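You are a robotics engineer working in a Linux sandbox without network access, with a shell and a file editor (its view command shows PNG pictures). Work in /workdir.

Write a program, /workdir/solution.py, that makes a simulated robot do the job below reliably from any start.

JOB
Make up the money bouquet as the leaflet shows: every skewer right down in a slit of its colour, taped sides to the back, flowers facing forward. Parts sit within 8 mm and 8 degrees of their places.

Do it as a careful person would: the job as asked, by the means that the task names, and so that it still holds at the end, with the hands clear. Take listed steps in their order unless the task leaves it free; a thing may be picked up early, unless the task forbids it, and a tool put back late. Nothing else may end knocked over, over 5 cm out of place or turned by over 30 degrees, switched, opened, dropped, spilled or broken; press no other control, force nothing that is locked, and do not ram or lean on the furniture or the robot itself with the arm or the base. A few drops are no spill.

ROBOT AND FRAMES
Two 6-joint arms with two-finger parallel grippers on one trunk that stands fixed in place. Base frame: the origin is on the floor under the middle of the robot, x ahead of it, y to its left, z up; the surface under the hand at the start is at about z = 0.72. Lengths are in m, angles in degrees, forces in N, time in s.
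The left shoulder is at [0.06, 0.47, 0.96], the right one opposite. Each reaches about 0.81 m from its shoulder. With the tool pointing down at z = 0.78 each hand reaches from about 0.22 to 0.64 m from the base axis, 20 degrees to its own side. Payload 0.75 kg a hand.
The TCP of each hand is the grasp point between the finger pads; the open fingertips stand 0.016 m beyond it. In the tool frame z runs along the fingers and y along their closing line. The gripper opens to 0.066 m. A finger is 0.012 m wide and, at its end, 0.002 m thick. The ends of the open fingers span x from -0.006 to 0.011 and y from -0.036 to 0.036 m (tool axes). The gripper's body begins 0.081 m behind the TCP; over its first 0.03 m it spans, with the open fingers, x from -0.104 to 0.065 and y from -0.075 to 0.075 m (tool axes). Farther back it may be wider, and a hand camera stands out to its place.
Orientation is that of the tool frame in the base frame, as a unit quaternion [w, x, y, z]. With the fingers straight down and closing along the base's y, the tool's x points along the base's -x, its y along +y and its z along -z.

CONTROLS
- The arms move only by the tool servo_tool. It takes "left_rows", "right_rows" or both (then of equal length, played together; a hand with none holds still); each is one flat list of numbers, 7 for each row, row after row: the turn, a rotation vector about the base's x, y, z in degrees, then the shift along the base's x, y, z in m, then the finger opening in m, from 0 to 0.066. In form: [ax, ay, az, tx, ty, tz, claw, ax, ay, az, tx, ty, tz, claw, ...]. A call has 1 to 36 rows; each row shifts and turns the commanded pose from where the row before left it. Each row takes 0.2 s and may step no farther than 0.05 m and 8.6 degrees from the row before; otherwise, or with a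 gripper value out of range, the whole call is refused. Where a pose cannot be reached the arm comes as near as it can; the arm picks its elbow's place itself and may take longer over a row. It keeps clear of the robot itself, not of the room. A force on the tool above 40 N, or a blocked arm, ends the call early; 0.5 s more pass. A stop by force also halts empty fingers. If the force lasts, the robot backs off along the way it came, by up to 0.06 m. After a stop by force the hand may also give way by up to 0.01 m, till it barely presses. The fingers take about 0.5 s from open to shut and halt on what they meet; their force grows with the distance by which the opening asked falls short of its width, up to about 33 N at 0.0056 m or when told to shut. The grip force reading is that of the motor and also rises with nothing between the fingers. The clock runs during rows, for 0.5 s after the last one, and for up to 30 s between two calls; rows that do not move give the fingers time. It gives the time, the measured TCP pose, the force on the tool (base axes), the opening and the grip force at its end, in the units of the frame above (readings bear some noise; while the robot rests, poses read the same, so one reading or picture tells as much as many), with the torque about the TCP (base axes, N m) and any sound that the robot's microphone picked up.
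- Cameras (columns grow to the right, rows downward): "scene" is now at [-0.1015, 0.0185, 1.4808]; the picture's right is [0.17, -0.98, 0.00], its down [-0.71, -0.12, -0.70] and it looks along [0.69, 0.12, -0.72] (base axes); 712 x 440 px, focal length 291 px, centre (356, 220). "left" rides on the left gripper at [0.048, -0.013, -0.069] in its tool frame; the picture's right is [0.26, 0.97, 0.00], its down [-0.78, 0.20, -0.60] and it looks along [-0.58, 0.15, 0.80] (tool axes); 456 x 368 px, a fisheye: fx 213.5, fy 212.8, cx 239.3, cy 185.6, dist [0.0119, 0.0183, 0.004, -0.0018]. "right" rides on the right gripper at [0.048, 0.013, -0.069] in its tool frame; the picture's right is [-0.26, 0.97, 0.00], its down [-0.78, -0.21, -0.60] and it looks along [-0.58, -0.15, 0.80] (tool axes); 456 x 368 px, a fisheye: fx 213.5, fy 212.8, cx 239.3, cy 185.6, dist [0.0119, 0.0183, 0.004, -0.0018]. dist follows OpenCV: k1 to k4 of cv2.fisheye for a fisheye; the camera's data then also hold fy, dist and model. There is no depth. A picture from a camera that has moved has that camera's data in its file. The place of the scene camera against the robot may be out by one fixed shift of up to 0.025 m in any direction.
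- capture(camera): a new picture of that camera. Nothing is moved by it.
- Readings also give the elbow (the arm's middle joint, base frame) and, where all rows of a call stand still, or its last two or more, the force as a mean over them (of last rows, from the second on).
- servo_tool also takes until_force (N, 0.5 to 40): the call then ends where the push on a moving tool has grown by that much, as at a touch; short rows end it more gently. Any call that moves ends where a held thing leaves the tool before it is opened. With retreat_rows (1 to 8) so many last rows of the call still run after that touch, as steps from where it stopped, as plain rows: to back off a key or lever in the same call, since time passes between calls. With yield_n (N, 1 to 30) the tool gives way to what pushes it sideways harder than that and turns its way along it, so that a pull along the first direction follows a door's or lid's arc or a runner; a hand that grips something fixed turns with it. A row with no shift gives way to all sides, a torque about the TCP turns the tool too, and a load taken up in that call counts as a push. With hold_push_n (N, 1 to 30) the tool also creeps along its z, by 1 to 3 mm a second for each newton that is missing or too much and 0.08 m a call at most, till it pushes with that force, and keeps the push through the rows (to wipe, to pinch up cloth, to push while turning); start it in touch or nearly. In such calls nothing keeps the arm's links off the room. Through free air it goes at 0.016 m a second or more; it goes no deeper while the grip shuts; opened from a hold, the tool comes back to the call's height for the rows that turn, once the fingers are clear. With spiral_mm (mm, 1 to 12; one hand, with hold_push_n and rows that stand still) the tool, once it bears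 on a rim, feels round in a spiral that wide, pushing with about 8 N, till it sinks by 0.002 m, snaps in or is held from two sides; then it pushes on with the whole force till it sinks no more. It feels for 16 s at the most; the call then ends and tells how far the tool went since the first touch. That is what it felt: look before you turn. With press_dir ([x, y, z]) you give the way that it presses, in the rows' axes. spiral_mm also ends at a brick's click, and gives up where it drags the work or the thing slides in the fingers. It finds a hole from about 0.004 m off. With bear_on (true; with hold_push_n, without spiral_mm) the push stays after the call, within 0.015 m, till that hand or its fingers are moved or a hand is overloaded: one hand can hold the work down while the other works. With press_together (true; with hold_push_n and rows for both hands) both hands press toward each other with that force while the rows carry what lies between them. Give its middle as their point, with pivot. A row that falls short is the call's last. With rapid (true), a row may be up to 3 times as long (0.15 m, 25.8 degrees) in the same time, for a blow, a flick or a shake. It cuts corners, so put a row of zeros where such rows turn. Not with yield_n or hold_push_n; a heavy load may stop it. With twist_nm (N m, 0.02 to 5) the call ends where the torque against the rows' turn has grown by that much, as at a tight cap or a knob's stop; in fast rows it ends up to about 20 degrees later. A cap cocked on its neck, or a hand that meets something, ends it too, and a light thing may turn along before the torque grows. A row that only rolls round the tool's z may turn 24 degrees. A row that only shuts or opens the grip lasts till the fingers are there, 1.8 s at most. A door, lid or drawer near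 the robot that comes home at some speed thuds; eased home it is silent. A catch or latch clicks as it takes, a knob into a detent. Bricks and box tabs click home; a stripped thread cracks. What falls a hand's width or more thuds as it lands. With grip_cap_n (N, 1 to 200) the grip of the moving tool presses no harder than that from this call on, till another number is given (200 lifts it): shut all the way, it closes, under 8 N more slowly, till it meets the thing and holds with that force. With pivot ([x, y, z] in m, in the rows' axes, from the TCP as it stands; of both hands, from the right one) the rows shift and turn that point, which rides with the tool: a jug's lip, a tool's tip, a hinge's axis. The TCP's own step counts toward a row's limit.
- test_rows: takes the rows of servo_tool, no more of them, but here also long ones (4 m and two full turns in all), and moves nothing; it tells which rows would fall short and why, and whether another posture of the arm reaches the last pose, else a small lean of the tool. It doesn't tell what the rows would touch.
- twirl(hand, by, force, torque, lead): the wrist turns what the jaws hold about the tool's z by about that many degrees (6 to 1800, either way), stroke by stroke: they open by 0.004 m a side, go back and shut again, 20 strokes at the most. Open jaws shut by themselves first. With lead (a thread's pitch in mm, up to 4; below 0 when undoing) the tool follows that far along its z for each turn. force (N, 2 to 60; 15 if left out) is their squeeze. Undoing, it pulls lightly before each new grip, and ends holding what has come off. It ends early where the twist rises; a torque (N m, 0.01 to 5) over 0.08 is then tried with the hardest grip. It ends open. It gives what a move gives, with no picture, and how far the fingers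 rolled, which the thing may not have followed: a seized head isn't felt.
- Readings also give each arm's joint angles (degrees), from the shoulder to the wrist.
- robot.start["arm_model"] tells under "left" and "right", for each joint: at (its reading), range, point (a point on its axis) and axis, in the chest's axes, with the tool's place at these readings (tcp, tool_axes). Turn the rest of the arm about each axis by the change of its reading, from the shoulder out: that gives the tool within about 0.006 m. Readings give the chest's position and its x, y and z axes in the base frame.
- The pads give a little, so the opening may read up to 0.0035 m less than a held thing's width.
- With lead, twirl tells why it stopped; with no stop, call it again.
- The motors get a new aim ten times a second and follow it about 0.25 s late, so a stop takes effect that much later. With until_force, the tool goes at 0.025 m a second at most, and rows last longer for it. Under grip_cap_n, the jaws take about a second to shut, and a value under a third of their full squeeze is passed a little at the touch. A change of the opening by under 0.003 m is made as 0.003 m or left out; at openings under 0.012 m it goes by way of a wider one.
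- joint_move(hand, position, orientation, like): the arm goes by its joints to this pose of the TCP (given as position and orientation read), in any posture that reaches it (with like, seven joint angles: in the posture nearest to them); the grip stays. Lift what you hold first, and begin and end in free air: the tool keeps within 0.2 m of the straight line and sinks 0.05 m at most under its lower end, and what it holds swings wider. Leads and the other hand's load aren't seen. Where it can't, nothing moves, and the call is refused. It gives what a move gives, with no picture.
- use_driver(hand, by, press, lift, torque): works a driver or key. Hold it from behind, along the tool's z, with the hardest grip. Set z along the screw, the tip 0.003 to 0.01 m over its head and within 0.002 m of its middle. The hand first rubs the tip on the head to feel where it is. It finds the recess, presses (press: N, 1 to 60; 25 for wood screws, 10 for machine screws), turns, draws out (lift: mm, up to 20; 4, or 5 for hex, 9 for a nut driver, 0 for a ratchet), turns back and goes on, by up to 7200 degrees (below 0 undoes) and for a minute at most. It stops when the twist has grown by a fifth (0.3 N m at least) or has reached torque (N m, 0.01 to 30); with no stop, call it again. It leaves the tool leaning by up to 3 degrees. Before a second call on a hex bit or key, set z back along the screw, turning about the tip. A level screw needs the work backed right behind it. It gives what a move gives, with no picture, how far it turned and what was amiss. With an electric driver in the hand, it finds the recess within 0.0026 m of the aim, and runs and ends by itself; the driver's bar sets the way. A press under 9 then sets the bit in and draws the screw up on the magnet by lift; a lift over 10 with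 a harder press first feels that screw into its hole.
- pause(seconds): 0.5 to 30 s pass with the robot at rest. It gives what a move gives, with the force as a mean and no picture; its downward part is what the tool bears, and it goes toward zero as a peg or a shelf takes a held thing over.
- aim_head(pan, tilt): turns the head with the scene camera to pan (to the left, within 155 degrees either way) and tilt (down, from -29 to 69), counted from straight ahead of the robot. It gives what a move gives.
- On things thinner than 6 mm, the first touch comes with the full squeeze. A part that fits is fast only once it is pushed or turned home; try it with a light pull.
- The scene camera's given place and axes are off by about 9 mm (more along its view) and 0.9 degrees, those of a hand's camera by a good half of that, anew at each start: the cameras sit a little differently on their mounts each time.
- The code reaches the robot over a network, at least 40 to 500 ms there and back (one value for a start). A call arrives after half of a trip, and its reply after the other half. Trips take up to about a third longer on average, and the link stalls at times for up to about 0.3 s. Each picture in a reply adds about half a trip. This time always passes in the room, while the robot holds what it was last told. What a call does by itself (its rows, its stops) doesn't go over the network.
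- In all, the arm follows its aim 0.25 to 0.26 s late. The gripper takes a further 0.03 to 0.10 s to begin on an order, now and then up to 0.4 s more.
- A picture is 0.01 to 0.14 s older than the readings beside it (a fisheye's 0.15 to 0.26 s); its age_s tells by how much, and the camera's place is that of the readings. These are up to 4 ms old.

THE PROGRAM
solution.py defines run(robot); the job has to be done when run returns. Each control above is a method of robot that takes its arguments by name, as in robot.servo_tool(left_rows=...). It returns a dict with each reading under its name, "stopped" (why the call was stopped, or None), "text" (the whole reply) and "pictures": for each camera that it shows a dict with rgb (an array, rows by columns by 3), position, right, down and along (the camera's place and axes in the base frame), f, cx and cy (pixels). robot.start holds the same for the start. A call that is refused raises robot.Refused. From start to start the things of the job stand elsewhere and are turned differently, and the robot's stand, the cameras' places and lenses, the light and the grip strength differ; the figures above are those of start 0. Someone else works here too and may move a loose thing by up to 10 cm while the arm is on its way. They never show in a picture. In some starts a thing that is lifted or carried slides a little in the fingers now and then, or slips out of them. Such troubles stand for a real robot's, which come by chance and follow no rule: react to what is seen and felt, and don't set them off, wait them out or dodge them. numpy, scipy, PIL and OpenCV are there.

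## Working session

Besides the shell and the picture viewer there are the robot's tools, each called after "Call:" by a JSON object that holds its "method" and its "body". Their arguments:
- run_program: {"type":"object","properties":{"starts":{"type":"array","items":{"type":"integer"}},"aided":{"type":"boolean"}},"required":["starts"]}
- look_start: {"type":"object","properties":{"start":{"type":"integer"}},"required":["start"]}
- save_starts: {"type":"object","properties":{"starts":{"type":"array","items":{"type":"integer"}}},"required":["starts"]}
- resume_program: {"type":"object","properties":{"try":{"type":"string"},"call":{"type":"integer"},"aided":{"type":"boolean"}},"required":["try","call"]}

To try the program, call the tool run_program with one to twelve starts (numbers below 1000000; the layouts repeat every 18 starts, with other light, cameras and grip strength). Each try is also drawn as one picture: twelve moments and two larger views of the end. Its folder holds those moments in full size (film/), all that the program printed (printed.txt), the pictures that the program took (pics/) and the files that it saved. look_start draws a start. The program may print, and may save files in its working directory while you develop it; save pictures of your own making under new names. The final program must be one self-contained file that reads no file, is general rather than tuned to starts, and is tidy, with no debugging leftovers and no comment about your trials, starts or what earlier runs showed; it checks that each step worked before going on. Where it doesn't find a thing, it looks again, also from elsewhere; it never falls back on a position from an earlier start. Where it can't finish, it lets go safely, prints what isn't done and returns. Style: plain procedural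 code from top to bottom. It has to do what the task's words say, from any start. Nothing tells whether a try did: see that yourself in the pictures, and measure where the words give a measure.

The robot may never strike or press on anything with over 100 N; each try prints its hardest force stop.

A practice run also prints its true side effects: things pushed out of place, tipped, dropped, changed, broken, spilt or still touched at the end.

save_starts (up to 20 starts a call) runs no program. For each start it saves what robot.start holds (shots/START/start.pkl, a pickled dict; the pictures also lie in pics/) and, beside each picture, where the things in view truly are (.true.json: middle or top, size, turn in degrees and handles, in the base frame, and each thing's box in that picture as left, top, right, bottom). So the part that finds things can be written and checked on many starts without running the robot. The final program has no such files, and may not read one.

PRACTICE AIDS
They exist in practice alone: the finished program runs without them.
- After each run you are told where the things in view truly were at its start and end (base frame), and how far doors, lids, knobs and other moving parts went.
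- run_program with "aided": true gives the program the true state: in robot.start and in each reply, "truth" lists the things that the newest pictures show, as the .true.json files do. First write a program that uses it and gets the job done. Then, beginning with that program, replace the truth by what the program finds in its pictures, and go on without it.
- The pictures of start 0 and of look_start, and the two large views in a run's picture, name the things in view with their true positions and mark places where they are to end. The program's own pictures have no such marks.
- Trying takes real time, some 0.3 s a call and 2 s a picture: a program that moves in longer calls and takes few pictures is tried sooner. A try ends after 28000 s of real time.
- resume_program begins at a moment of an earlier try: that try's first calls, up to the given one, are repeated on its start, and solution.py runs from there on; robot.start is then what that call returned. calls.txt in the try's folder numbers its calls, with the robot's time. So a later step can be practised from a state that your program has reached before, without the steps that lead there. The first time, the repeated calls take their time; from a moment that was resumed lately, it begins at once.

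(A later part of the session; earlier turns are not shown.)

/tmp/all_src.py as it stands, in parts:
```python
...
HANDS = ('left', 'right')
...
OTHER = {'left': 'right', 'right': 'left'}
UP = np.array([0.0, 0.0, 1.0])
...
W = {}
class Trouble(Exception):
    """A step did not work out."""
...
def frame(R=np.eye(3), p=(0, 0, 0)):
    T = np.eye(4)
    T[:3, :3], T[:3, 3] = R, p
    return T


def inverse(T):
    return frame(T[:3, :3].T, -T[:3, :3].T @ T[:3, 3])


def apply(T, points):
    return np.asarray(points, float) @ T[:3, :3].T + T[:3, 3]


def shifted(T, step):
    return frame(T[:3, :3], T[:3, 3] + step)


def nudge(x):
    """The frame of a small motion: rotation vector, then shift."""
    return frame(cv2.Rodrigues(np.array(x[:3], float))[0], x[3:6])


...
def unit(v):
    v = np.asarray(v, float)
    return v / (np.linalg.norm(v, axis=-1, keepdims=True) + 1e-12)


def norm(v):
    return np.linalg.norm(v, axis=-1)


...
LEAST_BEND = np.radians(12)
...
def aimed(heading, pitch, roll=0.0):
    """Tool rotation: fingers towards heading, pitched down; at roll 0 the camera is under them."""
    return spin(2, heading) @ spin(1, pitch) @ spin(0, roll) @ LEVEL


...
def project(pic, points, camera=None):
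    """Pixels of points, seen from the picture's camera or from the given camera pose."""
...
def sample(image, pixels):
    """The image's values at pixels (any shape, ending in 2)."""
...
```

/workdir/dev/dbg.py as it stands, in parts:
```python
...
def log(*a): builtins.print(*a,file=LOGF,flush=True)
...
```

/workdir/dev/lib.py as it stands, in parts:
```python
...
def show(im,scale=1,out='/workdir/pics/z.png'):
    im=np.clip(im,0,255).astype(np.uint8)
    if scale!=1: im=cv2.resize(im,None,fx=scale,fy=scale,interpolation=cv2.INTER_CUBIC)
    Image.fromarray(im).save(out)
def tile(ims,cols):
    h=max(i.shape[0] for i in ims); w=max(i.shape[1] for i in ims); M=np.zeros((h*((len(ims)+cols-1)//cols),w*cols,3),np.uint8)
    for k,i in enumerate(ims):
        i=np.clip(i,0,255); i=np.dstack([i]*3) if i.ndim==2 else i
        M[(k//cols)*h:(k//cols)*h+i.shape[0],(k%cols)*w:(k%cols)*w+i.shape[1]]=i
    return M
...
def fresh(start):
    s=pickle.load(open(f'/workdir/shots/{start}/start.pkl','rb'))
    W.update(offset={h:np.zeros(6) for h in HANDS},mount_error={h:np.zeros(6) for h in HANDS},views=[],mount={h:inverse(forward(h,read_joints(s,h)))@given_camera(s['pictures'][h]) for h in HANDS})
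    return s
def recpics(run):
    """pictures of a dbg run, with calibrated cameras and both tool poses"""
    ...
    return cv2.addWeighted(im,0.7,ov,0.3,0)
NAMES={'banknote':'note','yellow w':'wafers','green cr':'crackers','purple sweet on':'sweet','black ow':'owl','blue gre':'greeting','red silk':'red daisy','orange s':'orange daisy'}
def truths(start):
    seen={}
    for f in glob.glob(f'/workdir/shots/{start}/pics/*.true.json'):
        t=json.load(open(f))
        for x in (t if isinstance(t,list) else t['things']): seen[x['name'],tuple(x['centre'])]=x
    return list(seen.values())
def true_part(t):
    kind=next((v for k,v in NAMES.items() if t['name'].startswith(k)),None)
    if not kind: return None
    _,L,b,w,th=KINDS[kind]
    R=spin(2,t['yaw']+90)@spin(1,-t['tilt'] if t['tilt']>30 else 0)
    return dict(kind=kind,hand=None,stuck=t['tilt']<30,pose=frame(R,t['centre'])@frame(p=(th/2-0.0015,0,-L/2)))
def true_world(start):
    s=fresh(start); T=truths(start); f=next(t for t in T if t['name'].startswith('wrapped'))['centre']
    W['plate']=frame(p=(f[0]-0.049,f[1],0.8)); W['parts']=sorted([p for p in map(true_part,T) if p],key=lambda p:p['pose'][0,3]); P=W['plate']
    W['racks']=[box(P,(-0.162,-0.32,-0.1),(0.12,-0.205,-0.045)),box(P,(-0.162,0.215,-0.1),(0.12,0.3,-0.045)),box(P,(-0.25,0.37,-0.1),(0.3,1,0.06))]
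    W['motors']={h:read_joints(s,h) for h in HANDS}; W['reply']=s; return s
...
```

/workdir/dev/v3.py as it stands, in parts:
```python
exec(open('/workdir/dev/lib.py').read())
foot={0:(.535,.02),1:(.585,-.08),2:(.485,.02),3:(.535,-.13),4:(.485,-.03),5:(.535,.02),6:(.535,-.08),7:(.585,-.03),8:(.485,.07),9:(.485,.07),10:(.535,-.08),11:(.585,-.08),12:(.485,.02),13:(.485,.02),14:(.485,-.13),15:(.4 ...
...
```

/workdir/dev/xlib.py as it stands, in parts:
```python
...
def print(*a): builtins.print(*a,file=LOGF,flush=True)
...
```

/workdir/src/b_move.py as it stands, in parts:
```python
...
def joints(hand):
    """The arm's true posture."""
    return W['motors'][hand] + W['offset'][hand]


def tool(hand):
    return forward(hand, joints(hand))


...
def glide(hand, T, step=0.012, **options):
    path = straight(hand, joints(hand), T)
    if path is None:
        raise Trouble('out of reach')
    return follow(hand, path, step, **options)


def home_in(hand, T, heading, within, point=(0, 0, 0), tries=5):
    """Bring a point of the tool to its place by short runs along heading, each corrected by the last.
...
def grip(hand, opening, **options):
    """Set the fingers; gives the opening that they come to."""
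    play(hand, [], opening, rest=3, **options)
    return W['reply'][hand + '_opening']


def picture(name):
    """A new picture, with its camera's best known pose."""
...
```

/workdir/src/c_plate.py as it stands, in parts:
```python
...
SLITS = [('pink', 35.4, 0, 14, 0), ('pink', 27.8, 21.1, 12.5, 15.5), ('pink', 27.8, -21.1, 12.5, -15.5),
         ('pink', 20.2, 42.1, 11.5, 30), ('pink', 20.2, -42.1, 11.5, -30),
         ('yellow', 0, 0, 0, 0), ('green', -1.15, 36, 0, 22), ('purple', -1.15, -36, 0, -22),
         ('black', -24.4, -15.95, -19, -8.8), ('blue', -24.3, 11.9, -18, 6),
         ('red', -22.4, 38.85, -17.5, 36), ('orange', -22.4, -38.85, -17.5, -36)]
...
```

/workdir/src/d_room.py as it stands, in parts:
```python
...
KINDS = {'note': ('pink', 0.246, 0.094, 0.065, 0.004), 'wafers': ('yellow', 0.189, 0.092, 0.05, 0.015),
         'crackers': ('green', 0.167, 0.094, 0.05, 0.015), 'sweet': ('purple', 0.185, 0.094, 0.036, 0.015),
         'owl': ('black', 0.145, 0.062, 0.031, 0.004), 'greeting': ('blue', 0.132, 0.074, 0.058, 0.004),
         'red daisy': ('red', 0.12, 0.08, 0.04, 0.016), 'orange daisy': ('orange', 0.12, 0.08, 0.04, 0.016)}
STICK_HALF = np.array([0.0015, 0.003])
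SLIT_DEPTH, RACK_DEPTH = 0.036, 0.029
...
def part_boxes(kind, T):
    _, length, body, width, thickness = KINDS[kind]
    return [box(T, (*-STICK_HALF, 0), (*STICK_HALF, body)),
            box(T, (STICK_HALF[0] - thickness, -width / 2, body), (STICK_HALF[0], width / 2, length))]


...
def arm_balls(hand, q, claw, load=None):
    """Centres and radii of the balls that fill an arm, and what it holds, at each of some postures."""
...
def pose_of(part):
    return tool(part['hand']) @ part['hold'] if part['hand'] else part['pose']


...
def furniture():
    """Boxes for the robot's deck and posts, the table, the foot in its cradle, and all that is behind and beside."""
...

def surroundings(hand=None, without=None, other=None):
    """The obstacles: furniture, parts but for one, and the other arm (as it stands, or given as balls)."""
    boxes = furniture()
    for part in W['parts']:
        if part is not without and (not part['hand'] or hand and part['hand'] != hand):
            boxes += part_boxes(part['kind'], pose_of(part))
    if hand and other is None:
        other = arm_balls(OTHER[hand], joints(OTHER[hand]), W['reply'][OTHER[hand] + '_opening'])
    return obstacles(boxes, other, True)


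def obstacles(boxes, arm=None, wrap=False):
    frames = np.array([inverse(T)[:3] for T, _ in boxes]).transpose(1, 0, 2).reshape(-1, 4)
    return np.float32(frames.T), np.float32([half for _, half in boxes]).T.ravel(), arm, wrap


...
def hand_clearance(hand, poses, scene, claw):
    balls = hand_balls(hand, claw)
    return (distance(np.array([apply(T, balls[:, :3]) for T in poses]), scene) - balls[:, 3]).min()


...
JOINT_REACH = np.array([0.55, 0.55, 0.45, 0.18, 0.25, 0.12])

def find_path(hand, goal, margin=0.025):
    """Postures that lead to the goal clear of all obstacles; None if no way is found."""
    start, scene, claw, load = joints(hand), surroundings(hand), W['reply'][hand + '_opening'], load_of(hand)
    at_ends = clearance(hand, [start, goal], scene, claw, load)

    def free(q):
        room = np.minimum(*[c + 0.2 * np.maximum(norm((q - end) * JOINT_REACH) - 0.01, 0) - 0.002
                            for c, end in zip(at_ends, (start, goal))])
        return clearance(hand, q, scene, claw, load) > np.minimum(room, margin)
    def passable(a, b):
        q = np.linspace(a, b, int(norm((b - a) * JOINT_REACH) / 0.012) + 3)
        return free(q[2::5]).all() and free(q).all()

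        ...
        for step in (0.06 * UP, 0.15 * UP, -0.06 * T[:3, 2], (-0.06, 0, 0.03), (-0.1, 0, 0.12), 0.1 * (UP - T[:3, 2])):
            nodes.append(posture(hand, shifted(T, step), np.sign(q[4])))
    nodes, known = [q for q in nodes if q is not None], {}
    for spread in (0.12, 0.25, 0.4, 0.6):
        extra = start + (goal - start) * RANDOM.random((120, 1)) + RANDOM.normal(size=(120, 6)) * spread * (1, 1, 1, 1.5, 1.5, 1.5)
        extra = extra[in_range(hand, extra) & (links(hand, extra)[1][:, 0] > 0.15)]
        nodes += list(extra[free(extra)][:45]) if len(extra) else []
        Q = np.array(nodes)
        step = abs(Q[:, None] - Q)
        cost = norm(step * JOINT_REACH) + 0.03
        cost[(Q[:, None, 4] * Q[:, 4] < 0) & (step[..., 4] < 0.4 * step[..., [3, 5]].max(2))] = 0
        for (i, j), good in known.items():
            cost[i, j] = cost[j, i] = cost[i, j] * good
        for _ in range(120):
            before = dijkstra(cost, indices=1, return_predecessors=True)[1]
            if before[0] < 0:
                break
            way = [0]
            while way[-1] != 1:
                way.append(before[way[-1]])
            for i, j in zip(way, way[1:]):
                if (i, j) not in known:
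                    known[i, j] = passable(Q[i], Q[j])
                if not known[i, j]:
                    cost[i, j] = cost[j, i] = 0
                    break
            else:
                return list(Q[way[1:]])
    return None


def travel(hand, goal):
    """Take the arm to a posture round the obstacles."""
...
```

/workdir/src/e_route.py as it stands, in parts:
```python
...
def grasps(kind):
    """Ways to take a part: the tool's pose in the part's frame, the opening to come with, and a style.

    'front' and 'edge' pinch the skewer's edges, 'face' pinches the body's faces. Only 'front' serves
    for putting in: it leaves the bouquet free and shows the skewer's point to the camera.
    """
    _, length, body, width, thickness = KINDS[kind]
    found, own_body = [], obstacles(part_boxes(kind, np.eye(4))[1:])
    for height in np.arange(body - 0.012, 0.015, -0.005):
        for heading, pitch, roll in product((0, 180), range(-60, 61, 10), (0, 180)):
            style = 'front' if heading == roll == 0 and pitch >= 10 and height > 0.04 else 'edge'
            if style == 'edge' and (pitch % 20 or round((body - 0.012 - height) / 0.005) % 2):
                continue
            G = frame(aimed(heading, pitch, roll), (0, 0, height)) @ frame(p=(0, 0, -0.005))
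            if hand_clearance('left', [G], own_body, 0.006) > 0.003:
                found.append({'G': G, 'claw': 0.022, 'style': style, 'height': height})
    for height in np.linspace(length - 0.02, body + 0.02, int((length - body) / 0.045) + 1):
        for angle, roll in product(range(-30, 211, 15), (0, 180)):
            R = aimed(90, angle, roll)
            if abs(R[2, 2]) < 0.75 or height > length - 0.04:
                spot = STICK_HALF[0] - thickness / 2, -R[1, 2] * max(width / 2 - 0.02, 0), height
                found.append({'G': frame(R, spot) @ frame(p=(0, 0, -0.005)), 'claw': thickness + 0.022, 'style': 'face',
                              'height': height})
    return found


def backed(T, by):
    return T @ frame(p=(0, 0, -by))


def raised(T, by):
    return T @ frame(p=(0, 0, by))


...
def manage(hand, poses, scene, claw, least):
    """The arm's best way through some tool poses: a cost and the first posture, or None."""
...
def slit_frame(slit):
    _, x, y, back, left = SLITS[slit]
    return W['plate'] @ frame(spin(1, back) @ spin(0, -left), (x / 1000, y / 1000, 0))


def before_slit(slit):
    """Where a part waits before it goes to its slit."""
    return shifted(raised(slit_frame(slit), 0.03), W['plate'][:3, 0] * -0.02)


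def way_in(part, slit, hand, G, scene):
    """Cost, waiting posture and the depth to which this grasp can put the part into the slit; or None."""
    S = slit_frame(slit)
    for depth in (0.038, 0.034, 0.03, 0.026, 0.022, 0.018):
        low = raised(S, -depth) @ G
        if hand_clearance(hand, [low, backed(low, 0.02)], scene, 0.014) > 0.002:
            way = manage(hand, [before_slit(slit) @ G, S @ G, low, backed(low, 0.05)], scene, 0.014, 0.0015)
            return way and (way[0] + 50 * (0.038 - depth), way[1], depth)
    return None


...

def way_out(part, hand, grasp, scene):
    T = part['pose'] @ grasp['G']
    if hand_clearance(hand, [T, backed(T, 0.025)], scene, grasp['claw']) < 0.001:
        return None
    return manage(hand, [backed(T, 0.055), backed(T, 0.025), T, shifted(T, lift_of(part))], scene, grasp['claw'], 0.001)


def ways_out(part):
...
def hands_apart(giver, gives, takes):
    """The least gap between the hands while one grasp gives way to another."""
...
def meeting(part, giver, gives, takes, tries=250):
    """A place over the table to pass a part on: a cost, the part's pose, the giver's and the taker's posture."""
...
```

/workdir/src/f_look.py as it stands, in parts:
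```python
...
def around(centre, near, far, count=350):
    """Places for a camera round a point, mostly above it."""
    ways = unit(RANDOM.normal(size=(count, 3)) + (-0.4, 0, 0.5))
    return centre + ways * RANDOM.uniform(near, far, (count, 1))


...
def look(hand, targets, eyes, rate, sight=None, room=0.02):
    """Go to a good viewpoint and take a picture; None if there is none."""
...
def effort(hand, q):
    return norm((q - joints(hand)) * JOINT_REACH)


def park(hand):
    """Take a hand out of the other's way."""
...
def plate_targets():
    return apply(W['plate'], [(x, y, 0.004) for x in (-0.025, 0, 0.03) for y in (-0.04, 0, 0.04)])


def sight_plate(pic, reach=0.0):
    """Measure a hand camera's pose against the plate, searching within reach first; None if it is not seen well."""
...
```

```bash
cd /workdir; python3 - <<'EOF'
s=open('/workdir/src/d_room.py').read()
s=s.replace("""        q = np.linspace(a, b, int(norm((b - a) * JOINT_REACH) / 0.012) + 3)
        return""","""        stops = [a] + through_straight_wrist(hand, a, b)
        q = np.vstack([np.linspace(u, v, int(norm((v - u) * JOINT_REACH) / 0.012) + 3) for u, v in zip(stops, stops[1:])])
        return""")
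s=s.replace("""        step = abs(Q[:, None] - Q)
        cost = norm(step * JOINT_REACH) + 0.03
        cost[(Q[:, None, 4] * Q[:, 4] < 0) & (step[..., 4] < 0.4 * step[..., [3, 5]].max(2))] = 0
""","""        cost = norm((Q[:, None] - Q) * JOINT_REACH) + 0.03
""")
s=s.replace("""                return list(Q[way[1:]])""","""                return [q for i, j in zip(way, way[1:]) for q in through_straight_wrist(hand, Q[i], Q[j])]""")
s=s.replace("""def find_path(""",'''def through_straight_wrist(hand, a, b):
    """The stops from posture a to b: near its straight position, the wrist's middle joint has to move alone."""
    bend_a, bend_b = a[4] - W['offset'][hand][4], b[4] - W['offset'][hand][4]
    alone = np.sign(bend_b) * 1.2 * LEAST_BEND * np.eye(6)[4]
    if abs(bend_a) < 0.7 * LEAST_BEND:
        return [a - bend_a * np.eye(6)[4] + alone, b]
    if bend_a * bend_b > 0:
        return [b]
    middle = a + (b - a) * bend_a / (bend_a - bend_b)
    return [middle - alone, middle + alone, b]


def find_path(''')
open('/workdir/src/d_room.py','w').write(s)
EOF
cat > dev/v4.py <<'EOF'
exec(open('/workdir/dev/lib.py').read())
P=recpics('016_start0'); true_parts=None
cal={k:W[k] for k in ('offset','mount_error','plate','mount')}
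parts=[p for p in map(true_part,truths(0)) if p]
ims=[]
for p in [P[i] for i in (18,19,22,23,24,27)]:
    for part in parts:
        T=shifted(part['pose'],[0.0025,-0.001,0.0015]); eye=p['camera'][:3,3]; mid=apply(T,[0,0,0.06])
        if norm(mid-eye)>0.3 or unit(mid-eye)@p['camera'][:3,2]<0.7: continue
        e=unit(np.cross(T[:3,2],mid-eye)); s,u=np.meshgrid(np.arange(0.13,-0.01,-0.0004),np.arange(-0.016,0.016,0.0004),indexing='ij')
        im=sample(p['image'],project(p,T[:3,3]+s[...,None]*T[:3,2]+u[...,None]*e)); im=np.ascontiguousarray((255*(im/255)**0.7).astype(np.uint8))
        cv2.putText(im,'%.0f %.0f'%(np.degrees(np.arccos(abs(e@T[:3,1]))),norm(mid-eye)*1000),(1,345),0,0.4,(255,255,0)); im[::25,39:41]=(255,0,0); ims.append(im)
show(tile(ims,20))
EOF
python3 dev/v4.py
```

```text
(no output)
```

View /workdir/pics/z.png

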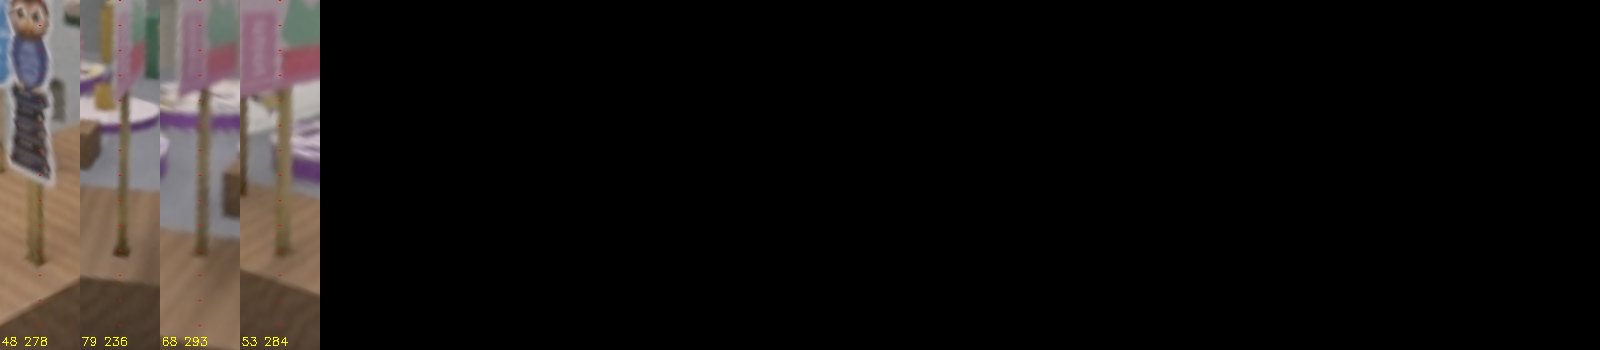

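```bash
cd /workdir; cat > dev/v5.py <<'EOF'
exec(open('/workdir/dev/lib.py').read())
ims=[]
def strip(p,T,tag=''):
    eye=p['camera'][:3,3]; mid=apply(T,[0,0,0.05])
    e=unit(np.cross(T[:3,2],mid-eye)); s,u=np.meshgrid(np.arange(0.13,-0.02,-0.0002),np.arange(-0.014,0.014,0.0002),indexing='ij')
    raw=sample(p['image'],project(p,T[:3,3]+s[...,None]*T[:3,2]+u[...,None]*e)); im=np.ascontiguousarray((255*(raw/255)**0.7).astype(np.uint8))
    cv2.putText(im,'%.0f %.0f %s'%(np.degrees(np.arccos(abs(e@T[:3,1]))),norm(mid-eye)*1000,tag),(1,745),0,0.45,(255,255,0)); im[::50,69:72]=(255,0,0); ims.append(im)
    L=np.log(raw[420:470].mean(0)+8); a=L[:,0]-L[:,1]; b=L[:,1]-L[:,2]; k=b.argmax(); print(tag,'rgb',raw[420:470].mean(0)[k],'a,b',a[k],b[k],'width',(b>(b[k]+np.median(b))/2).sum()*0.2,'bg',np.median(a),np.median(b))
P=recpics('015'); name=lambda p:int(p['file'].split('/')[-1][:3]); D={name(p):p for p in P}
G=frame(aimed(0,30),[0,0,0.072])
for k in (22,75): strip(D[k],D[k]['tools']['left']@inverse(G),k)
hold=inverse(D[101]['tools']['right'])@frame(p=[0.5435,-0.28,0.726])
for k in (111,115): strip(D[k],D[k]['tools']['right']@hold,k)
parts={p['kind']:p for p in map(true_part,truths(0)) if p}
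for k,n in ((93,'wafers'),(93,'greeting'),(97,'sweet')): strip(D[k],parts[n]['pose'],k)
P=recpics('010'); D={name(p):p for p in P}
for k,n in ((82,'owl'),(82,'orange daisy'),(82,'red daisy'),(86,'red daisy'),(78,'orange daisy')): strip(D[k],parts[n]['pose'],k)
show(tile(ims,12))
EOF
python3 dev/v5.py
```

```text
22 rgb [73.65 60.33 34.92] a,b 0.17811584 0.46491838 width 5.6000000000000005 bg -0.23368621 -0.060083866
75 rgb [77.43 66.31 41.31] a,b 0.13943243 0.41008663 width 5.800000000000001 bg -0.24210191 -0.059479
111 rgb [88.79 72.8  39.77] a,b 0.18057108 0.52545786 width 5.0 bg -0.24434614 -0.057832718
115 rgb [50.8  41.38 21.73] a,b 0.17463493 0.507149 width 5.800000000000001 bg -0.2418561 -0.060167313
93 rgb [68.1  48.02 21.18] a,b 0.30629253 0.65224695 width 3.0 bg 0.26093936 0.25164247
93 rgb [75.56 55.59 31.05] a,b 0.2731185 0.48770618 width 5.6000000000000005 bg 0.25003958 0.24538231
97 rgb [101.92  72.82  37.78] a,b 0.3075571 0.5682359 width 2.6 bg 0.26963115 0.28032756
82 rgb [70.06 52.31 24.91] a,b 0.2581091 0.6055443 width 6.4 bg 0.31182647 0.34835827
82 rgb [65.14 87.91 39.1 ] a,b -0.27101755 0.71106577 width 6.4 bg 0.020530462 -0.04978466
82 rgb [ 84.12 107.04  60.78] a,b -0.22215891 0.51430273 width 6.2 bg 0.020604134 -0.047641277
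86 rgb [74.18 94.37 52.35] a,b -0.21974277 0.5284419 width 6.2 bg 0.019009829 -0.049503088
78 rgb [ 95.44 119.95  66.47] a,b -0.21267986 0.54121304 width 6.4 bg 0.026315212 -0.047005415
```

View /workdir/pics/z.png

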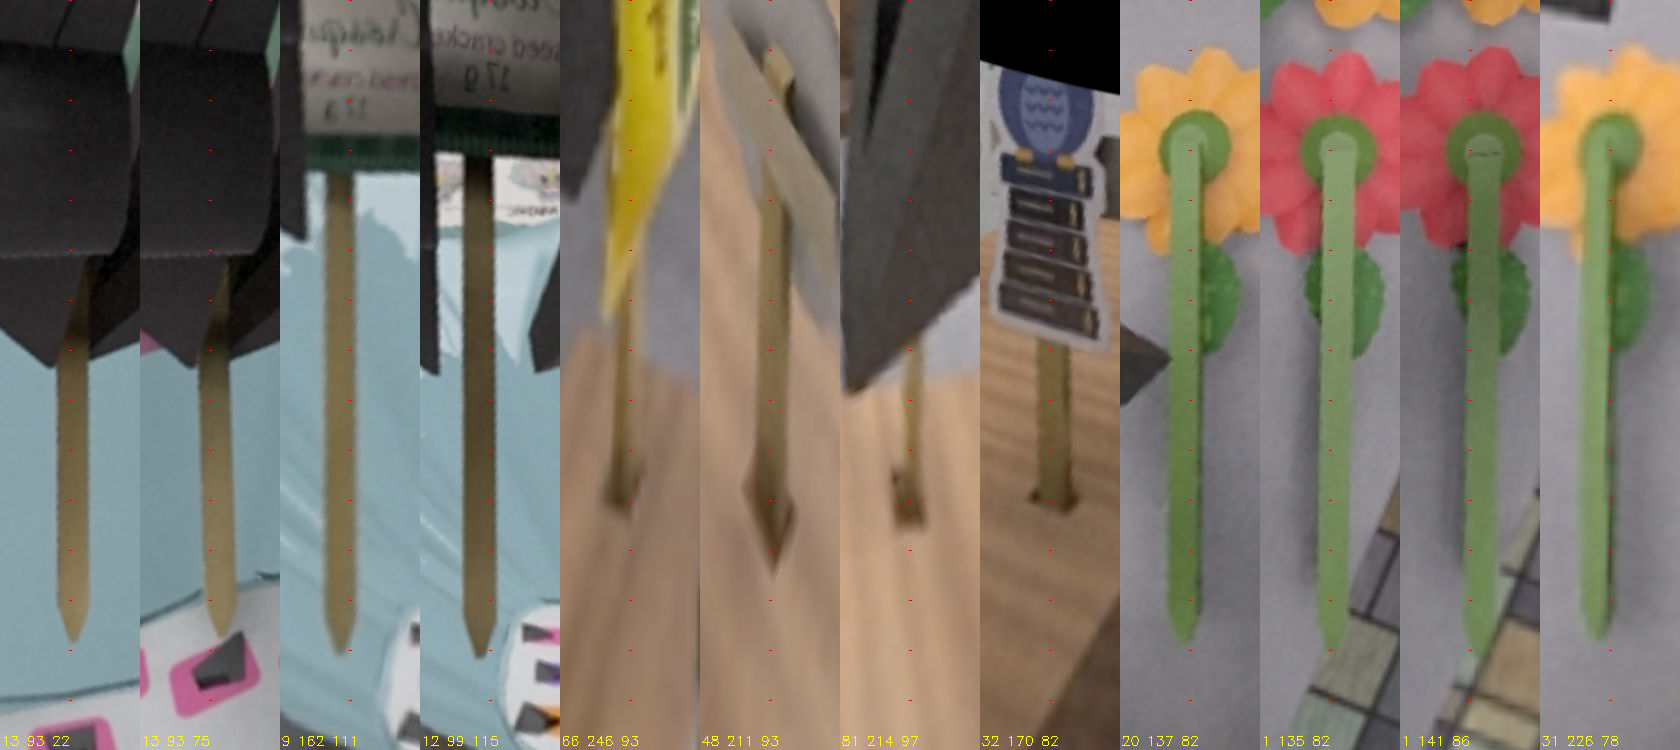

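```bash
cd /workdir; sed -i 's/STICK_HALF = np.array(\[0.0015, 0.003\])/STICK_HALF = np.array([0.0012, 0.003])/' src/d_room.py
cat > src/g_stick.py <<'EOF'


# ---------------------------------------------------------------- measuring a skewer

def chroma(pic, colours):
    """Red over green and green over blue, as logarithms, with the camera's colour cast taken out."""
    whites = W['whites'].get(pic['name'])
    level = np.log(colours / (np.median(whites, 0) if whites else 1) + 8)
    return level[..., 0] - level[..., 1], level[..., 1] - level[..., 2]


def like_stick(pic, colours, kind):
    """How much colours are like a bamboo skewer's, or a daisy's stem's (0 to 1)."""
    a, b = chroma(pic, colours)
    if 'daisy' in kind:
        return np.exp(-((a + 0.24) / 0.17) ** 2 - ((b - 0.58) / 0.3) ** 2)
    return np.exp(-((a - 0.21) / 0.17) ** 2 - ((b - a - 0.32) / 0.2) ** 2)


def ridge(like, half, flank):
    """By how much a stripe of this half width (in columns) stands out from both its flanks."""
    u = np.arange(-int(half + flank) - 1, int(half + flank) + 2)
    inner = np.clip(half + 0.5 - abs(u), 0, 1)
    outer = np.clip(half + flank + 0.5 - abs(u), 0, 1) - inner
    mean = [ndimage.correlate1d(like, w / w.sum(), axis=-1, mode='nearest') for w in (inner, outer * (u < 0), outer * (u > 0))]
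    return mean[0] - np.maximum(mean[1], mean[2])


def stick_end(like, s, near, reach, sign):
    """Where, within reach of near, the stick's colour begins (sign 1) or ends (-1) along the line; None if unclear."""
    inside, outside = [np.mean([np.roll(like, -way * k) for k in range(1, count)], 0) for way, count in ((sign, 14), (-sign, 8))]
    step = np.where(abs(s - near) < reach, inside - outside, 0)
    best = step.argmax()
    return s[best] if step[best] > 0.3 and outside[best] < 0.4 * inside[best] else None


def find_stick(pic, T, kind, span, reach, swing):
    """Find a skewer near where pose T puts it, up to reach aside and swing (radians) askew.

    span is the stretch of it that may be in view. Gives rays to two points of its middle line, to its point and to
    where it meets the body (those two may be None); or None if it is not found.
    """
    eye, cell, body = pic['camera'][:3, 3], 0.0003, KINDS[kind][2]
    middle = np.mean(span)
    view = unit(apply(T, (0, 0, middle)) - eye)
    across = unit(np.cross(T[:3, 2], view))
    s, u = np.arange(-reach - 0.01, body + reach + 0.01, 0.0006), np.arange(-1, 1, cell)
    u = u[abs(u) < reach + swing * np.ptp(span) / 2 + 0.007]

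    def point(s, u):
        return T[:3, 3] + np.multiply.outer(s, T[:3, 2]) + np.multiply.outer(u, across)

    colours = sample(pic['image'], project(pic, point(*np.meshgrid(s, u, indexing='ij'))))
    like = like_stick(pic, colours, kind)
    pixel = norm(point(middle, 0) - eye) / pic['f']
    half = max(abs(across @ T[:3, :2]) @ STICK_HALF, pixel)
    stripes = np.float32(np.maximum(ridge(like, half / cell, max(0.002, 2 * pixel) / cell), 0))
    rows, best = (s > span[0]) & (s < span[1]), (0, 0, 0)
    for slope in np.arange(-swing, swing + 1e-9, 0.005):
        columns = np.arange(len(u)) + (slope * (s[rows] - middle) / cell)[:, None]
        score = sample(stripes, np.stack(np.broadcast_arrays(columns, np.flatnonzero(rows)[:, None]), -1)).mean(0)
        score *= (abs(u) < reach) * (1 - 0.3 * (u / reach) ** 2) * (1 - 0.2 * (slope / swing) ** 2)
        best = max(best, (score.max(), u[score.argmax()], slope))
    line = best[1] + best[2] * (s - middle)
    path = np.stack([(line - u[0]) / cell, np.arange(len(s))], -1)
    strength = sample(stripes, path) * rows
    if (strength > 0.15).sum() * 0.0006 < min(0.016, 0.6 * np.ptp(span)):
        return None
    core, ends = sample(np.float32(like), path), []
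    light = sample(colours, path).max(1)
    for near, sign in ((0, 1), (body, -1)):
        at = stick_end(core, s, near, reach + 0.002, sign)
        hidden = at is None or sign > 0 and (span[0] > 0.01 or np.interp(at - 0.003, s, light) < 12)
        ends.append(None if hidden else at)
    marks = np.interp((0.12, 0.88), np.cumsum(strength) / strength.sum(), s)
    return [None if at is None else unit(point(at, np.interp(at, s, line)) - eye) for at in (*marks, *ends)]


def fit_stick(kind, T, sightings, shift, swing):
    """The pose near T that agrees best with sightings (eye, rays), and how uncertain it is across and along."""
    _, _, body, _, thickness = KINDS[kind]
    pivot = frame(p=(0, 0, body / 2))

    def posed(x):
        return T @ pivot @ nudge([x[0], x[1], 0, *x[2:]]) @ inverse(pivot)

    def misfit(x):
        P, misses = inverse(posed(x)), list(x / np.repeat([swing, shift], [2, 3]))
        for eye, ways in sightings:
            eye = apply(P, eye)
            error = 0.0002 + 0.0015 * norm(eye - pivot[:3, 3])
            for k, way in enumerate(ways):
                if way is None:
                    continue
                way = P[:3, :3] @ way
                flat = norm(way[:2])
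                if k < 2:
                    misses.append((eye[0] * way[1] - eye[1] * way[0]) / flat / error)
                elif k == 2:
                    misses.append((eye[2] - way[2] * (eye[:2] @ way[:2]) / flat ** 2 - 0.0005) * flat / 1.5 / error)
                elif way[0] > 0.5 * flat:
                    edge = STICK_HALF[0] - thickness / 2
                    misses.append((eye[2] + way[2] * (edge - eye[0]) / way[0] - body) * flat / 4 / error)
        return np.array(misses)

    fit = least_squares(misfit, np.zeros(5), x_scale=[0.02, 0.02, 0.001, 0.001, 0.001], loss='soft_l1', f_scale=1.5)
    spread = np.linalg.inv(fit.jac.T @ fit.jac)
    return posed(fit.x), np.sqrt(np.linalg.eigvalsh(spread[2:4, 2:4])[-1]), np.sqrt(spread[4, 4]), abs(fit.fun[5:]).max()


def bare_span(part):
    """The stretch of a part's skewer that is neither in a slit nor behind the body."""
    return part['sunk'] + 0.005, KINDS[part['kind']][2] - (0.02 if 'daisy' in part['kind'] else 0.002)


def view_stick(part, hand, earlier, extra=()):
    """Take a picture of a part's skewer, from another side than the earlier ones (places of the eye)."""
    T, (low, high) = pose_of(part), bare_span(part)
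    targets = apply(T, [(0, 0, s) for s in np.linspace(low - 0.003, min(high, low + 0.05), 6)])
    centre = targets.mean(0)
    sides = [unit(np.cross(T[:3, 2], eye - centre)) for eye in earlier]

    def rate(q, eye):
        side = np.cross(T[:3, 2], unit(eye - centre))
        return (0.8 * effort(hand, q) + 6 * norm(eye - centre) + 3 * max(0.8 - side @ side, 0)
                + 2.5 * max([(unit(side) @ other) ** 2 for other in sides], default=0))

    sight = surroundings(hand, without=part, extra=part_boxes(part['kind'], T)[1:])
    return look(hand, np.vstack([targets, *extra]), around(centre, 0.11, 0.26), rate, sight)


def examine(part, hand, shift, swing, by_plate=False):
    """Measure a part's pose with a hand's camera, and the holder's if it helps; False if it is not where expected."""
    guess, eyes, sightings, missed = pose_of(part), [], [], 0
    for turn_ in range(-1 if part['hand'] else 0, 5):
        if turn_ < 0:
            pic = picture(part['hand'])
        else:
            pic = view_stick(part, hand, eyes, [plate_targets()[1::2]] if by_plate else ())
            if pic is None:
                return False
            if by_plate:
                set_by_plate(pic)
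        ways = find_stick(pic, guess, part['kind'], bare_span(part), 3 * shift, 3 * swing)
        if ways or turn_ >= 0:
            eyes.append(pic['camera'][:3, 3])
        if not ways:
            missed += turn_ >= 0
            if missed > 2:
                return False
            continue
        sightings.append((pic['camera'][:3, 3], ways))
        T, across, along, worst = fit_stick(part['kind'], guess, sightings, shift, swing)
        if across < 0.0008 and (along < 0.0015 or part['sunk']) and worst < 4:
            set_pose(part, T)
            return True
    return False


def set_by_plate(pic):
    """Take a camera's pose from the plate in its picture, where that is well seen."""
    sighting = sight_plate(pic)
    if sighting:
        pic['camera'] = W['plate'] @ sighting[0]
    return sighting


def set_pose(part, T):
    if part['hand']:
        part['hold'] = inverse(tool(part['hand'])) @ T
    part['pose'] = T
EOF
cat > src/h_handle.py <<'EOF'


# ---------------------------------------------------------------- handling

GENTLE_GRIP = 10


def close_on(part, hand, grasp):
    """Come up to a part along the fingers and take hold of it."""
    T, thickness = pose_of(part) @ grasp['G'], KINDS[part['kind']][4]
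    if not glide(hand, backed(T, 0.008)):
        raise Trouble('the hand met something')
    home_in(hand, T, T[:3, 2], 0.0012, tries=3)
    before, soft = pose_of(part), grasp['style'] == 'face' and thickness > 0.01
    grip(hand, 0.0, grip_cap_n=GENTLE_GRIP if soft else 200)
    opening = grip(hand, 0.0)
    if opening < (0.006 if soft else 0.0015 if grasp['style'] != 'face' else -1):
        raise Trouble('the fingers closed on nothing')
    # The pads square the part up and centre it between them.
    hold = inverse(tool(hand)) @ before
    axis = 0 if grasp['style'] == 'face' else 1
    squared = nudge([*np.cross(hold[:3, axis], (0, np.sign(hold[1, axis]), 0)), 0, 0, 0])[:3, :3] @ hold[:3, :3]
    spot = (grasp['G'] @ frame(p=(0, 0, 0.005)))[:3, 3]
    return frame(squared, apply(hold, spot) * (1, 0, 1) - squared @ spot)


def pick_up(part, hand, grasp):
    grip(hand, grasp['claw'], grip_cap_n=200)
    way = way_out(part, hand, grasp, surroundings(without=part))
    if not way:
        raise Trouble('the grasp is out of reach')
    travel(hand, way[1])
    hold, lift = close_on(part, hand, grasp), lift_of(part)
    T, force = tool(hand), 2.5 * unit(lift) * bool(part['sunk'])
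    part.update(hand=hand, hold=hold, grasp=grasp, sunk=0)
    if not glide(hand, shifted(T, lift), 0.006, learn=0, force=force) or (tool(hand)[:3, 3] - T[:3, 3]) @ unit(lift) < 0.03:
        raise Trouble('the skewer sticks')


def as_held(part):
    return dict(part['grasp'], G=inverse(part['hold']))


def let_go(hand, opening, by):
    """Open the fingers and draw them back."""
    grip(hand, opening, grip_cap_n=200)
    glide(hand, backed(tool(hand), by), learn=0.3)


def pass_on(part, takes):
    """Pass a part to the other hand, which is to take it by this grasp."""
    giver, taker = part['hand'], OTHER[part['hand']]
    place = meeting(part, giver, as_held(part), takes)
    if not place:
        raise Trouble('no place to pass it on')
    park(taker)
    travel(giver, place[2])
    grip(taker, takes['claw'], grip_cap_n=200)
    if not examine(part, taker, 0.005, 0.06):
        raise Trouble('it is not in the hand as expected')
    T = pose_of(part) @ takes['G']
    way = manage(taker, [backed(T, 0.06), T], surroundings(without=part), takes['claw'], 0.01)
    if not way:
        raise Trouble('the grasp is out of reach')
    travel(taker, way[1])
    hold, opening = close_on(part, taker, takes), part['grasp']['claw']
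    part.update(hand=taker, hold=hold, grasp=takes)
    let_go(giver, opening, 0.06)
    park(giver)


def tip_in(slit, part):
    """The skewer's point in the slit's frame."""
    return (inverse(slit_frame(slit)) @ pose_of(part))[:3, 3]


def put_in(part, slit):
    hand, S = part['hand'], slit_frame(slit)
    way = way_in(part, slit, hand, as_held(part), surroundings(without=part))
    if not way:
        raise Trouble('the slit is out of reach')
    park(OTHER[hand])
    travel(hand, way[1])
    if not examine(part, OTHER[hand], 0.004, 0.05, by_plate=True):
        raise Trouble('it is not in the hand as expected')

    def over(height):
        return raised(S, height) @ inverse(part['hold'])

    for attempt in range(4):
        glide(hand, over(0.012))
        for _ in range(2):
            home_in(hand, over(0.004), -S[:3, 2], 0.0007, part['hold'][:3, 3], tries=4)
            pic = picture(OTHER[hand])
            ways = set_by_plate(pic) and find_stick(pic, pose_of(part), part['kind'], bare_span(part), 0.004, 0.04)
            if ways:
                set_pose(part, fit_stick(part['kind'], pose_of(part), [(pic['camera'][:3, 3], ways)], 0.001, 0.01)[0])
            if norm(tip_in(slit, part)[:2] * (1, 0.6)) < 0.001:
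                break
        glide(hand, over(-0.014), 0.004, learn=0)
        if tip_in(slit, part)[2] < -0.007:
            break
    else:
        raise Trouble('the skewer does not find its slit')
    glide(hand, over(-way[2]), 0.004, learn=0, force=-1.0 * S[:3, 2])
    part.update(pose=raised(S, tip_in(slit, part)[2]), hand=None, sunk=SLIT_DEPTH, slit=slit)
    let_go(hand, loose(part['kind'], part['grasp']), 0.05)
    part['pose'] = raised(S, -SLIT_DEPTH)
EOF
python3 - <<'EOF'
s=open('/workdir/src/d_room.py').read()
s=s.replace('''def surroundings(hand=None, without=None, other=None):
    """The obstacles: furniture, parts but for one, and the other arm (as it stands, or given as balls)."""
    boxes = furniture()
''','''def surroundings(hand=None, without=None, extra=()):
    """The obstacles: the furniture, the parts but for one and, for a hand, the other arm with what it holds."""
    boxes = furniture() + list(extra)
''').replace('''    if hand and other is None:
        other = arm_balls(OTHER[hand], joints(OTHER[hand]), W['reply'][OTHER[hand] + '_opening'])
    return obstacles(boxes, other, True)
''','''    return obstacles(boxes, hand and arm_balls(OTHER[hand], joints(OTHER[hand]), W['reply'][OTHER[hand] + '_opening']), True)
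''')
open('/workdir/src/d_room.py','w').write(s)
s=open('/workdir/src/e_route.py').read()
a=s.index("def way_in("); b=s.index("def way_out(")
s=s[:a]+'''def loose(kind, grasp):
    """The opening at which the fingers just let go."""
    return 0.014 if grasp['style'] != 'face' else KINDS[kind][4] + 0.009


def way_in(part, slit, hand, grasp, scene):
    """Cost, waiting posture and the depth to which this grasp can put the part into the slit; or None."""
    S, G, claw = slit_frame(slit), grasp['G'], loose(part['kind'], grasp)
    for depth in (0.038, 0.034, 0.03, 0.026, 0.022, 0.018):
        low = raised(S, -depth) @ G
        if hand_clearance(hand, [low, backed(low, 0.02)], scene, claw) > 0.002:
            way = manage(hand, [before_slit(slit) @ G, S @ G, low, backed(low, 0.05)], scene, claw, 0.0015)
            return way and (way[0] + 50 * (0.038 - depth) + 4 * grasp['height'], way[1], depth)
    return None


def ways_in(part, slit):
    scene, ways = surroundings(without=part), []
    for hand, grasp in product(HANDS, W['grasps'][part['kind']]):
        way = way_in(part, slit, hand, grasp, scene)
        if way:
            ways.append((way[0], hand, grasp))
    return sorted(ways, key=first)


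def lift_of(part):
    """The move that frees a part: out of its slit along the skewer, else straight up."""
    return part['pose'][:3, 2] * (part['sunk'] + 0.018) if part['sunk'] else UP * 0.045


'''+s[b:]
s+='''

PASS_COST = 0.8


def onward(part, slit, hand, grasp, ins, twice):
    """The cheapest way from a grasp into the slit: its cost, and the grasps by which the part is passed on."""
    way = way_in(part, slit, hand, grasp, surroundings(without=part))
    options = [(way[0], [])] if way else []
    for cost, takes in [(cost, takes) for cost, h, takes in ins if h != hand][:20]:
        apart = hands_apart(hand, grasp, takes)
        if apart > 0.007:
            options.append((cost + PASS_COST + 0.002 / apart, [takes]))
    own = [(cost, takes) for cost, h, takes in ins if h == hand][:4]
    if twice and own and min(options, key=first, default=[9])[0] > own[0][0] + 2 * PASS_COST:
        for between in W['grasps'][part['kind']][::3]:
            there = hands_apart(hand, grasp, between)
            for cost, takes in own if there > 0.01 else ():
                back = hands_apart(OTHER[hand], between, takes)
                if back > 0.01:
                    options.append((cost + 2 * PASS_COST + 0.004 / there + 0.004 / back, [between, takes]))
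    return sorted(options, key=first)


def workable(part, hand, chain):
    """Whether there is a place for each passing on in a chain of grasps."""
    for gives, takes in zip(chain, chain[1:]):
        if not meeting(part, hand, gives, takes, 100):
            return False
        hand = OTHER[hand]
    return True


def best_pick(part, slit, ins):
    """The cost, hand and grasp with which to pick a part up for a slit; or None."""
    outs, options = ways_out(part), []
    for twice, count in ((False, 60), (True, 3)):
        for hand in HANDS:
            for cost, _, grasp in [way for way in outs if way[1] == hand][:count]:
                options += [(cost + more, hand, [grasp] + chain) for more, chain in onward(part, slit, hand, grasp, ins, twice)[:3]]
    return next(((cost, hand, chain) for cost, hand, chain in sorted(options, key=first)[:15] if workable(part, hand, chain)), None)
'''
s=s.replace('''    'front' and 'edge' pinch the skewer's edges, 'face' pinches the body's faces. Only 'front' serves
    for putting in: it leaves the bouquet free and shows the skewer's point to the camera.
''','''    'front' and 'edge' pinch the skewer's edges, 'face' pinches the body's faces.
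''')
open('/workdir/src/e_route.py','w').write(s)
s=open('/workdir/dev/lib.py').read()
s=s.replace("stuck=t['tilt']<30","sunk=RACK_DEPTH*(t['tilt']<30)")
open('/workdir/dev/lib.py','w').write(s)
EOF
cat > dev/v6.py <<'EOF'
exec(open('/workdir/dev/lib.py').read())
fresh(0); W['grasps']={k:grasps(k) for k in KINDS}
for st in map(int,sys.argv[1:]):
    true_world(st); print('=== start',st,W['plate'][:3,3])
    for slit in range(12):
        t0=time.time()
        cands=[p for p in W['parts'] if KINDS[p['kind']][0]==SLITS[slit][0] and not p.get('placed')]
        if not cands: continue
        p=cands[0]; I=ways_in(p,slit); b=best_pick(p,slit,I)
        if b:
            h=b[1] if len(b[2])%2 else OTHER[b[1]]
            print(slit,p['kind'][:6],'%.1f'%b[0],b[1][0].upper(),' > '.join(map(gname,b[2])),'d%.0f'%(1000*way_in(p,slit,h,b[2][-1],surroundings(without=p))[2]),'%.1fs'%(time.time()-t0))
        else: print(slit,p['kind'],'NONE',len(I),len(ways_out(p)))
        p['pose']=raised(slit_frame(slit),-SLIT_DEPTH); p['placed']=True
EOF
export OPENBLAS_NUM_THREADS=1; python3 dev/v6.py 0 1 > /tmp/a & python3 dev/v6.py 14 8 > /tmp/b; wait; cat /tmp/a /tmp/b
```

```text
=== start 0 [0.49 0.02 0.8 ]
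0 note 0.9 L front(s72,p30,u) d38 3.8s
1 note 1.1 L face(s226,a135,u) d38 3.1s
2 note 2.1 L face(s226,a75,f) > front(s52,p30,u) d30 3.1s
3 note 1.2 L face(s226,a105,f) d38 3.3s
4 note 1.9 L face(s189,a150,u) > face(s226,a60,u) d38 2.3s
5 wafers 2.0 R face(s169,a45,u) > front(s65,p20,u) d34 2.1s
6 cracke 2.6 R face(s147,a15,f) > front(s67,p20,u) d22 2.0s
7 sweet 1.7 R face(s165,a90,u) d26 2.3s
8 owl 0.7 R face(s125,a90,f) d38 1.0s
9 greeti 0.8 R face(s112,a75,u) d38 2.7s
10 red da 2.1 R edge(s58,p-140,f) > face(s100,a120,f) d38 1.3s
11 orange 3.8 L edge(s58,p160,u) > face(s100,a135,f) d26 1.3s
=== start 1 [ 0.54 -0.08  0.8 ]
0 note 1.5 L face(s226,a75,u) > front(s77,p20,u) d38 4.2s
1 note 2.3 L face(s226,a165,u) > edge(s42,p20,f) d26 2.5s
2 note 2.1 L face(s226,a105,f) > edge(s42,p20,f) d26 2.8s
3 note 2.4 L front(s47,p40,u) d22 2.8s
4 note 2.4 L face(s189,a150,u) > face(s226,a60,u) d38 2.1s
5 wafers 2.1 R face(s169,a60,u) d30 2.5s
6 cracke 2.3 R face(s147,a30,f) d38 1.7s
7 sweet 1.7 R face(s165,a90,u) d26 2.2s
8 owl 0.7 R face(s125,a90,f) d38 0.8s
9 greeti 0.7 R face(s112,a90,u) d38 2.2s
10 red da 3.4 R edge(s58,p160,u) > face(s100,a135,f) d18 0.8s
11 orange 3.6 L edge(s58,p160,u) > face(s100,a135,f) d26 1.1s
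=== start 14 [ 0.44 -0.13  0.8 ]
0 note 1.0 R face(s226,a45,u) d38 3.8s
1 note 1.4 L face(s226,a135,u) d38 3.6s
2 note 1.1 R face(s226,a45,u) d38 3.5s
3 note 1.2 L face(s226,a105,f) d38 3.4s
4 note 1.9 L face(s189,a150,u) > face(s226,a60,u) d38 2.3s
5 wafers 1.0 R face(s169,a90,u) d38 2.2s
6 cracke 1.3 R face(s147,a30,f) d38 2.7s
7 sweet 1.7 R face(s165,a90,u) d26 2.3s
8 owl 0.7 R face(s125,a90,f) d38 0.9s
9 greeti 0.7 R face(s112,a90,u) d38 2.4s
10 red da 2.2 R edge(s28,p-180,u) > face(s100,a120,f) d38 1.1s
11 orange 3.3 R edge(s48,p160,u) > edge(s18,p-40,u) > face(s100,a60,f) d38 1.2s
=== start 8 [0.44 0.07 0.8 ]
0 note 1.2 L face(s226,a150,u) d38 3.2s
1 note 1.0 L face(s226,a120,u) d38 3.0s
2 note 1.4 L front(s52,p40,u) d30 3.3s
3 note 1.1 L face(s226,a90,u) d38 3.2s
4 note 1.9 L face(s189,a150,u) > face(s226,a60,u) d38 2.5s
5 wafers 2.0 R face(s169,a45,u) > front(s65,p20,u) d34 2.2s
6 cracke 2.6 R face(s147,a15,f) > front(s67,p20,u) d22 2.0s
7 sweet 1.7 R face(s165,a90,u) d26 2.1s
8 owl 0.7 R face(s125,a90,u) d38 1.1s
9 greeti 1.2 R face(s112,a60,u) d34 2.5s
10 red daisy NONE 13 0
11 orange 2.6 L edge(s18,p-180,u) > face(s100,a60,f) d38 1.4s
```

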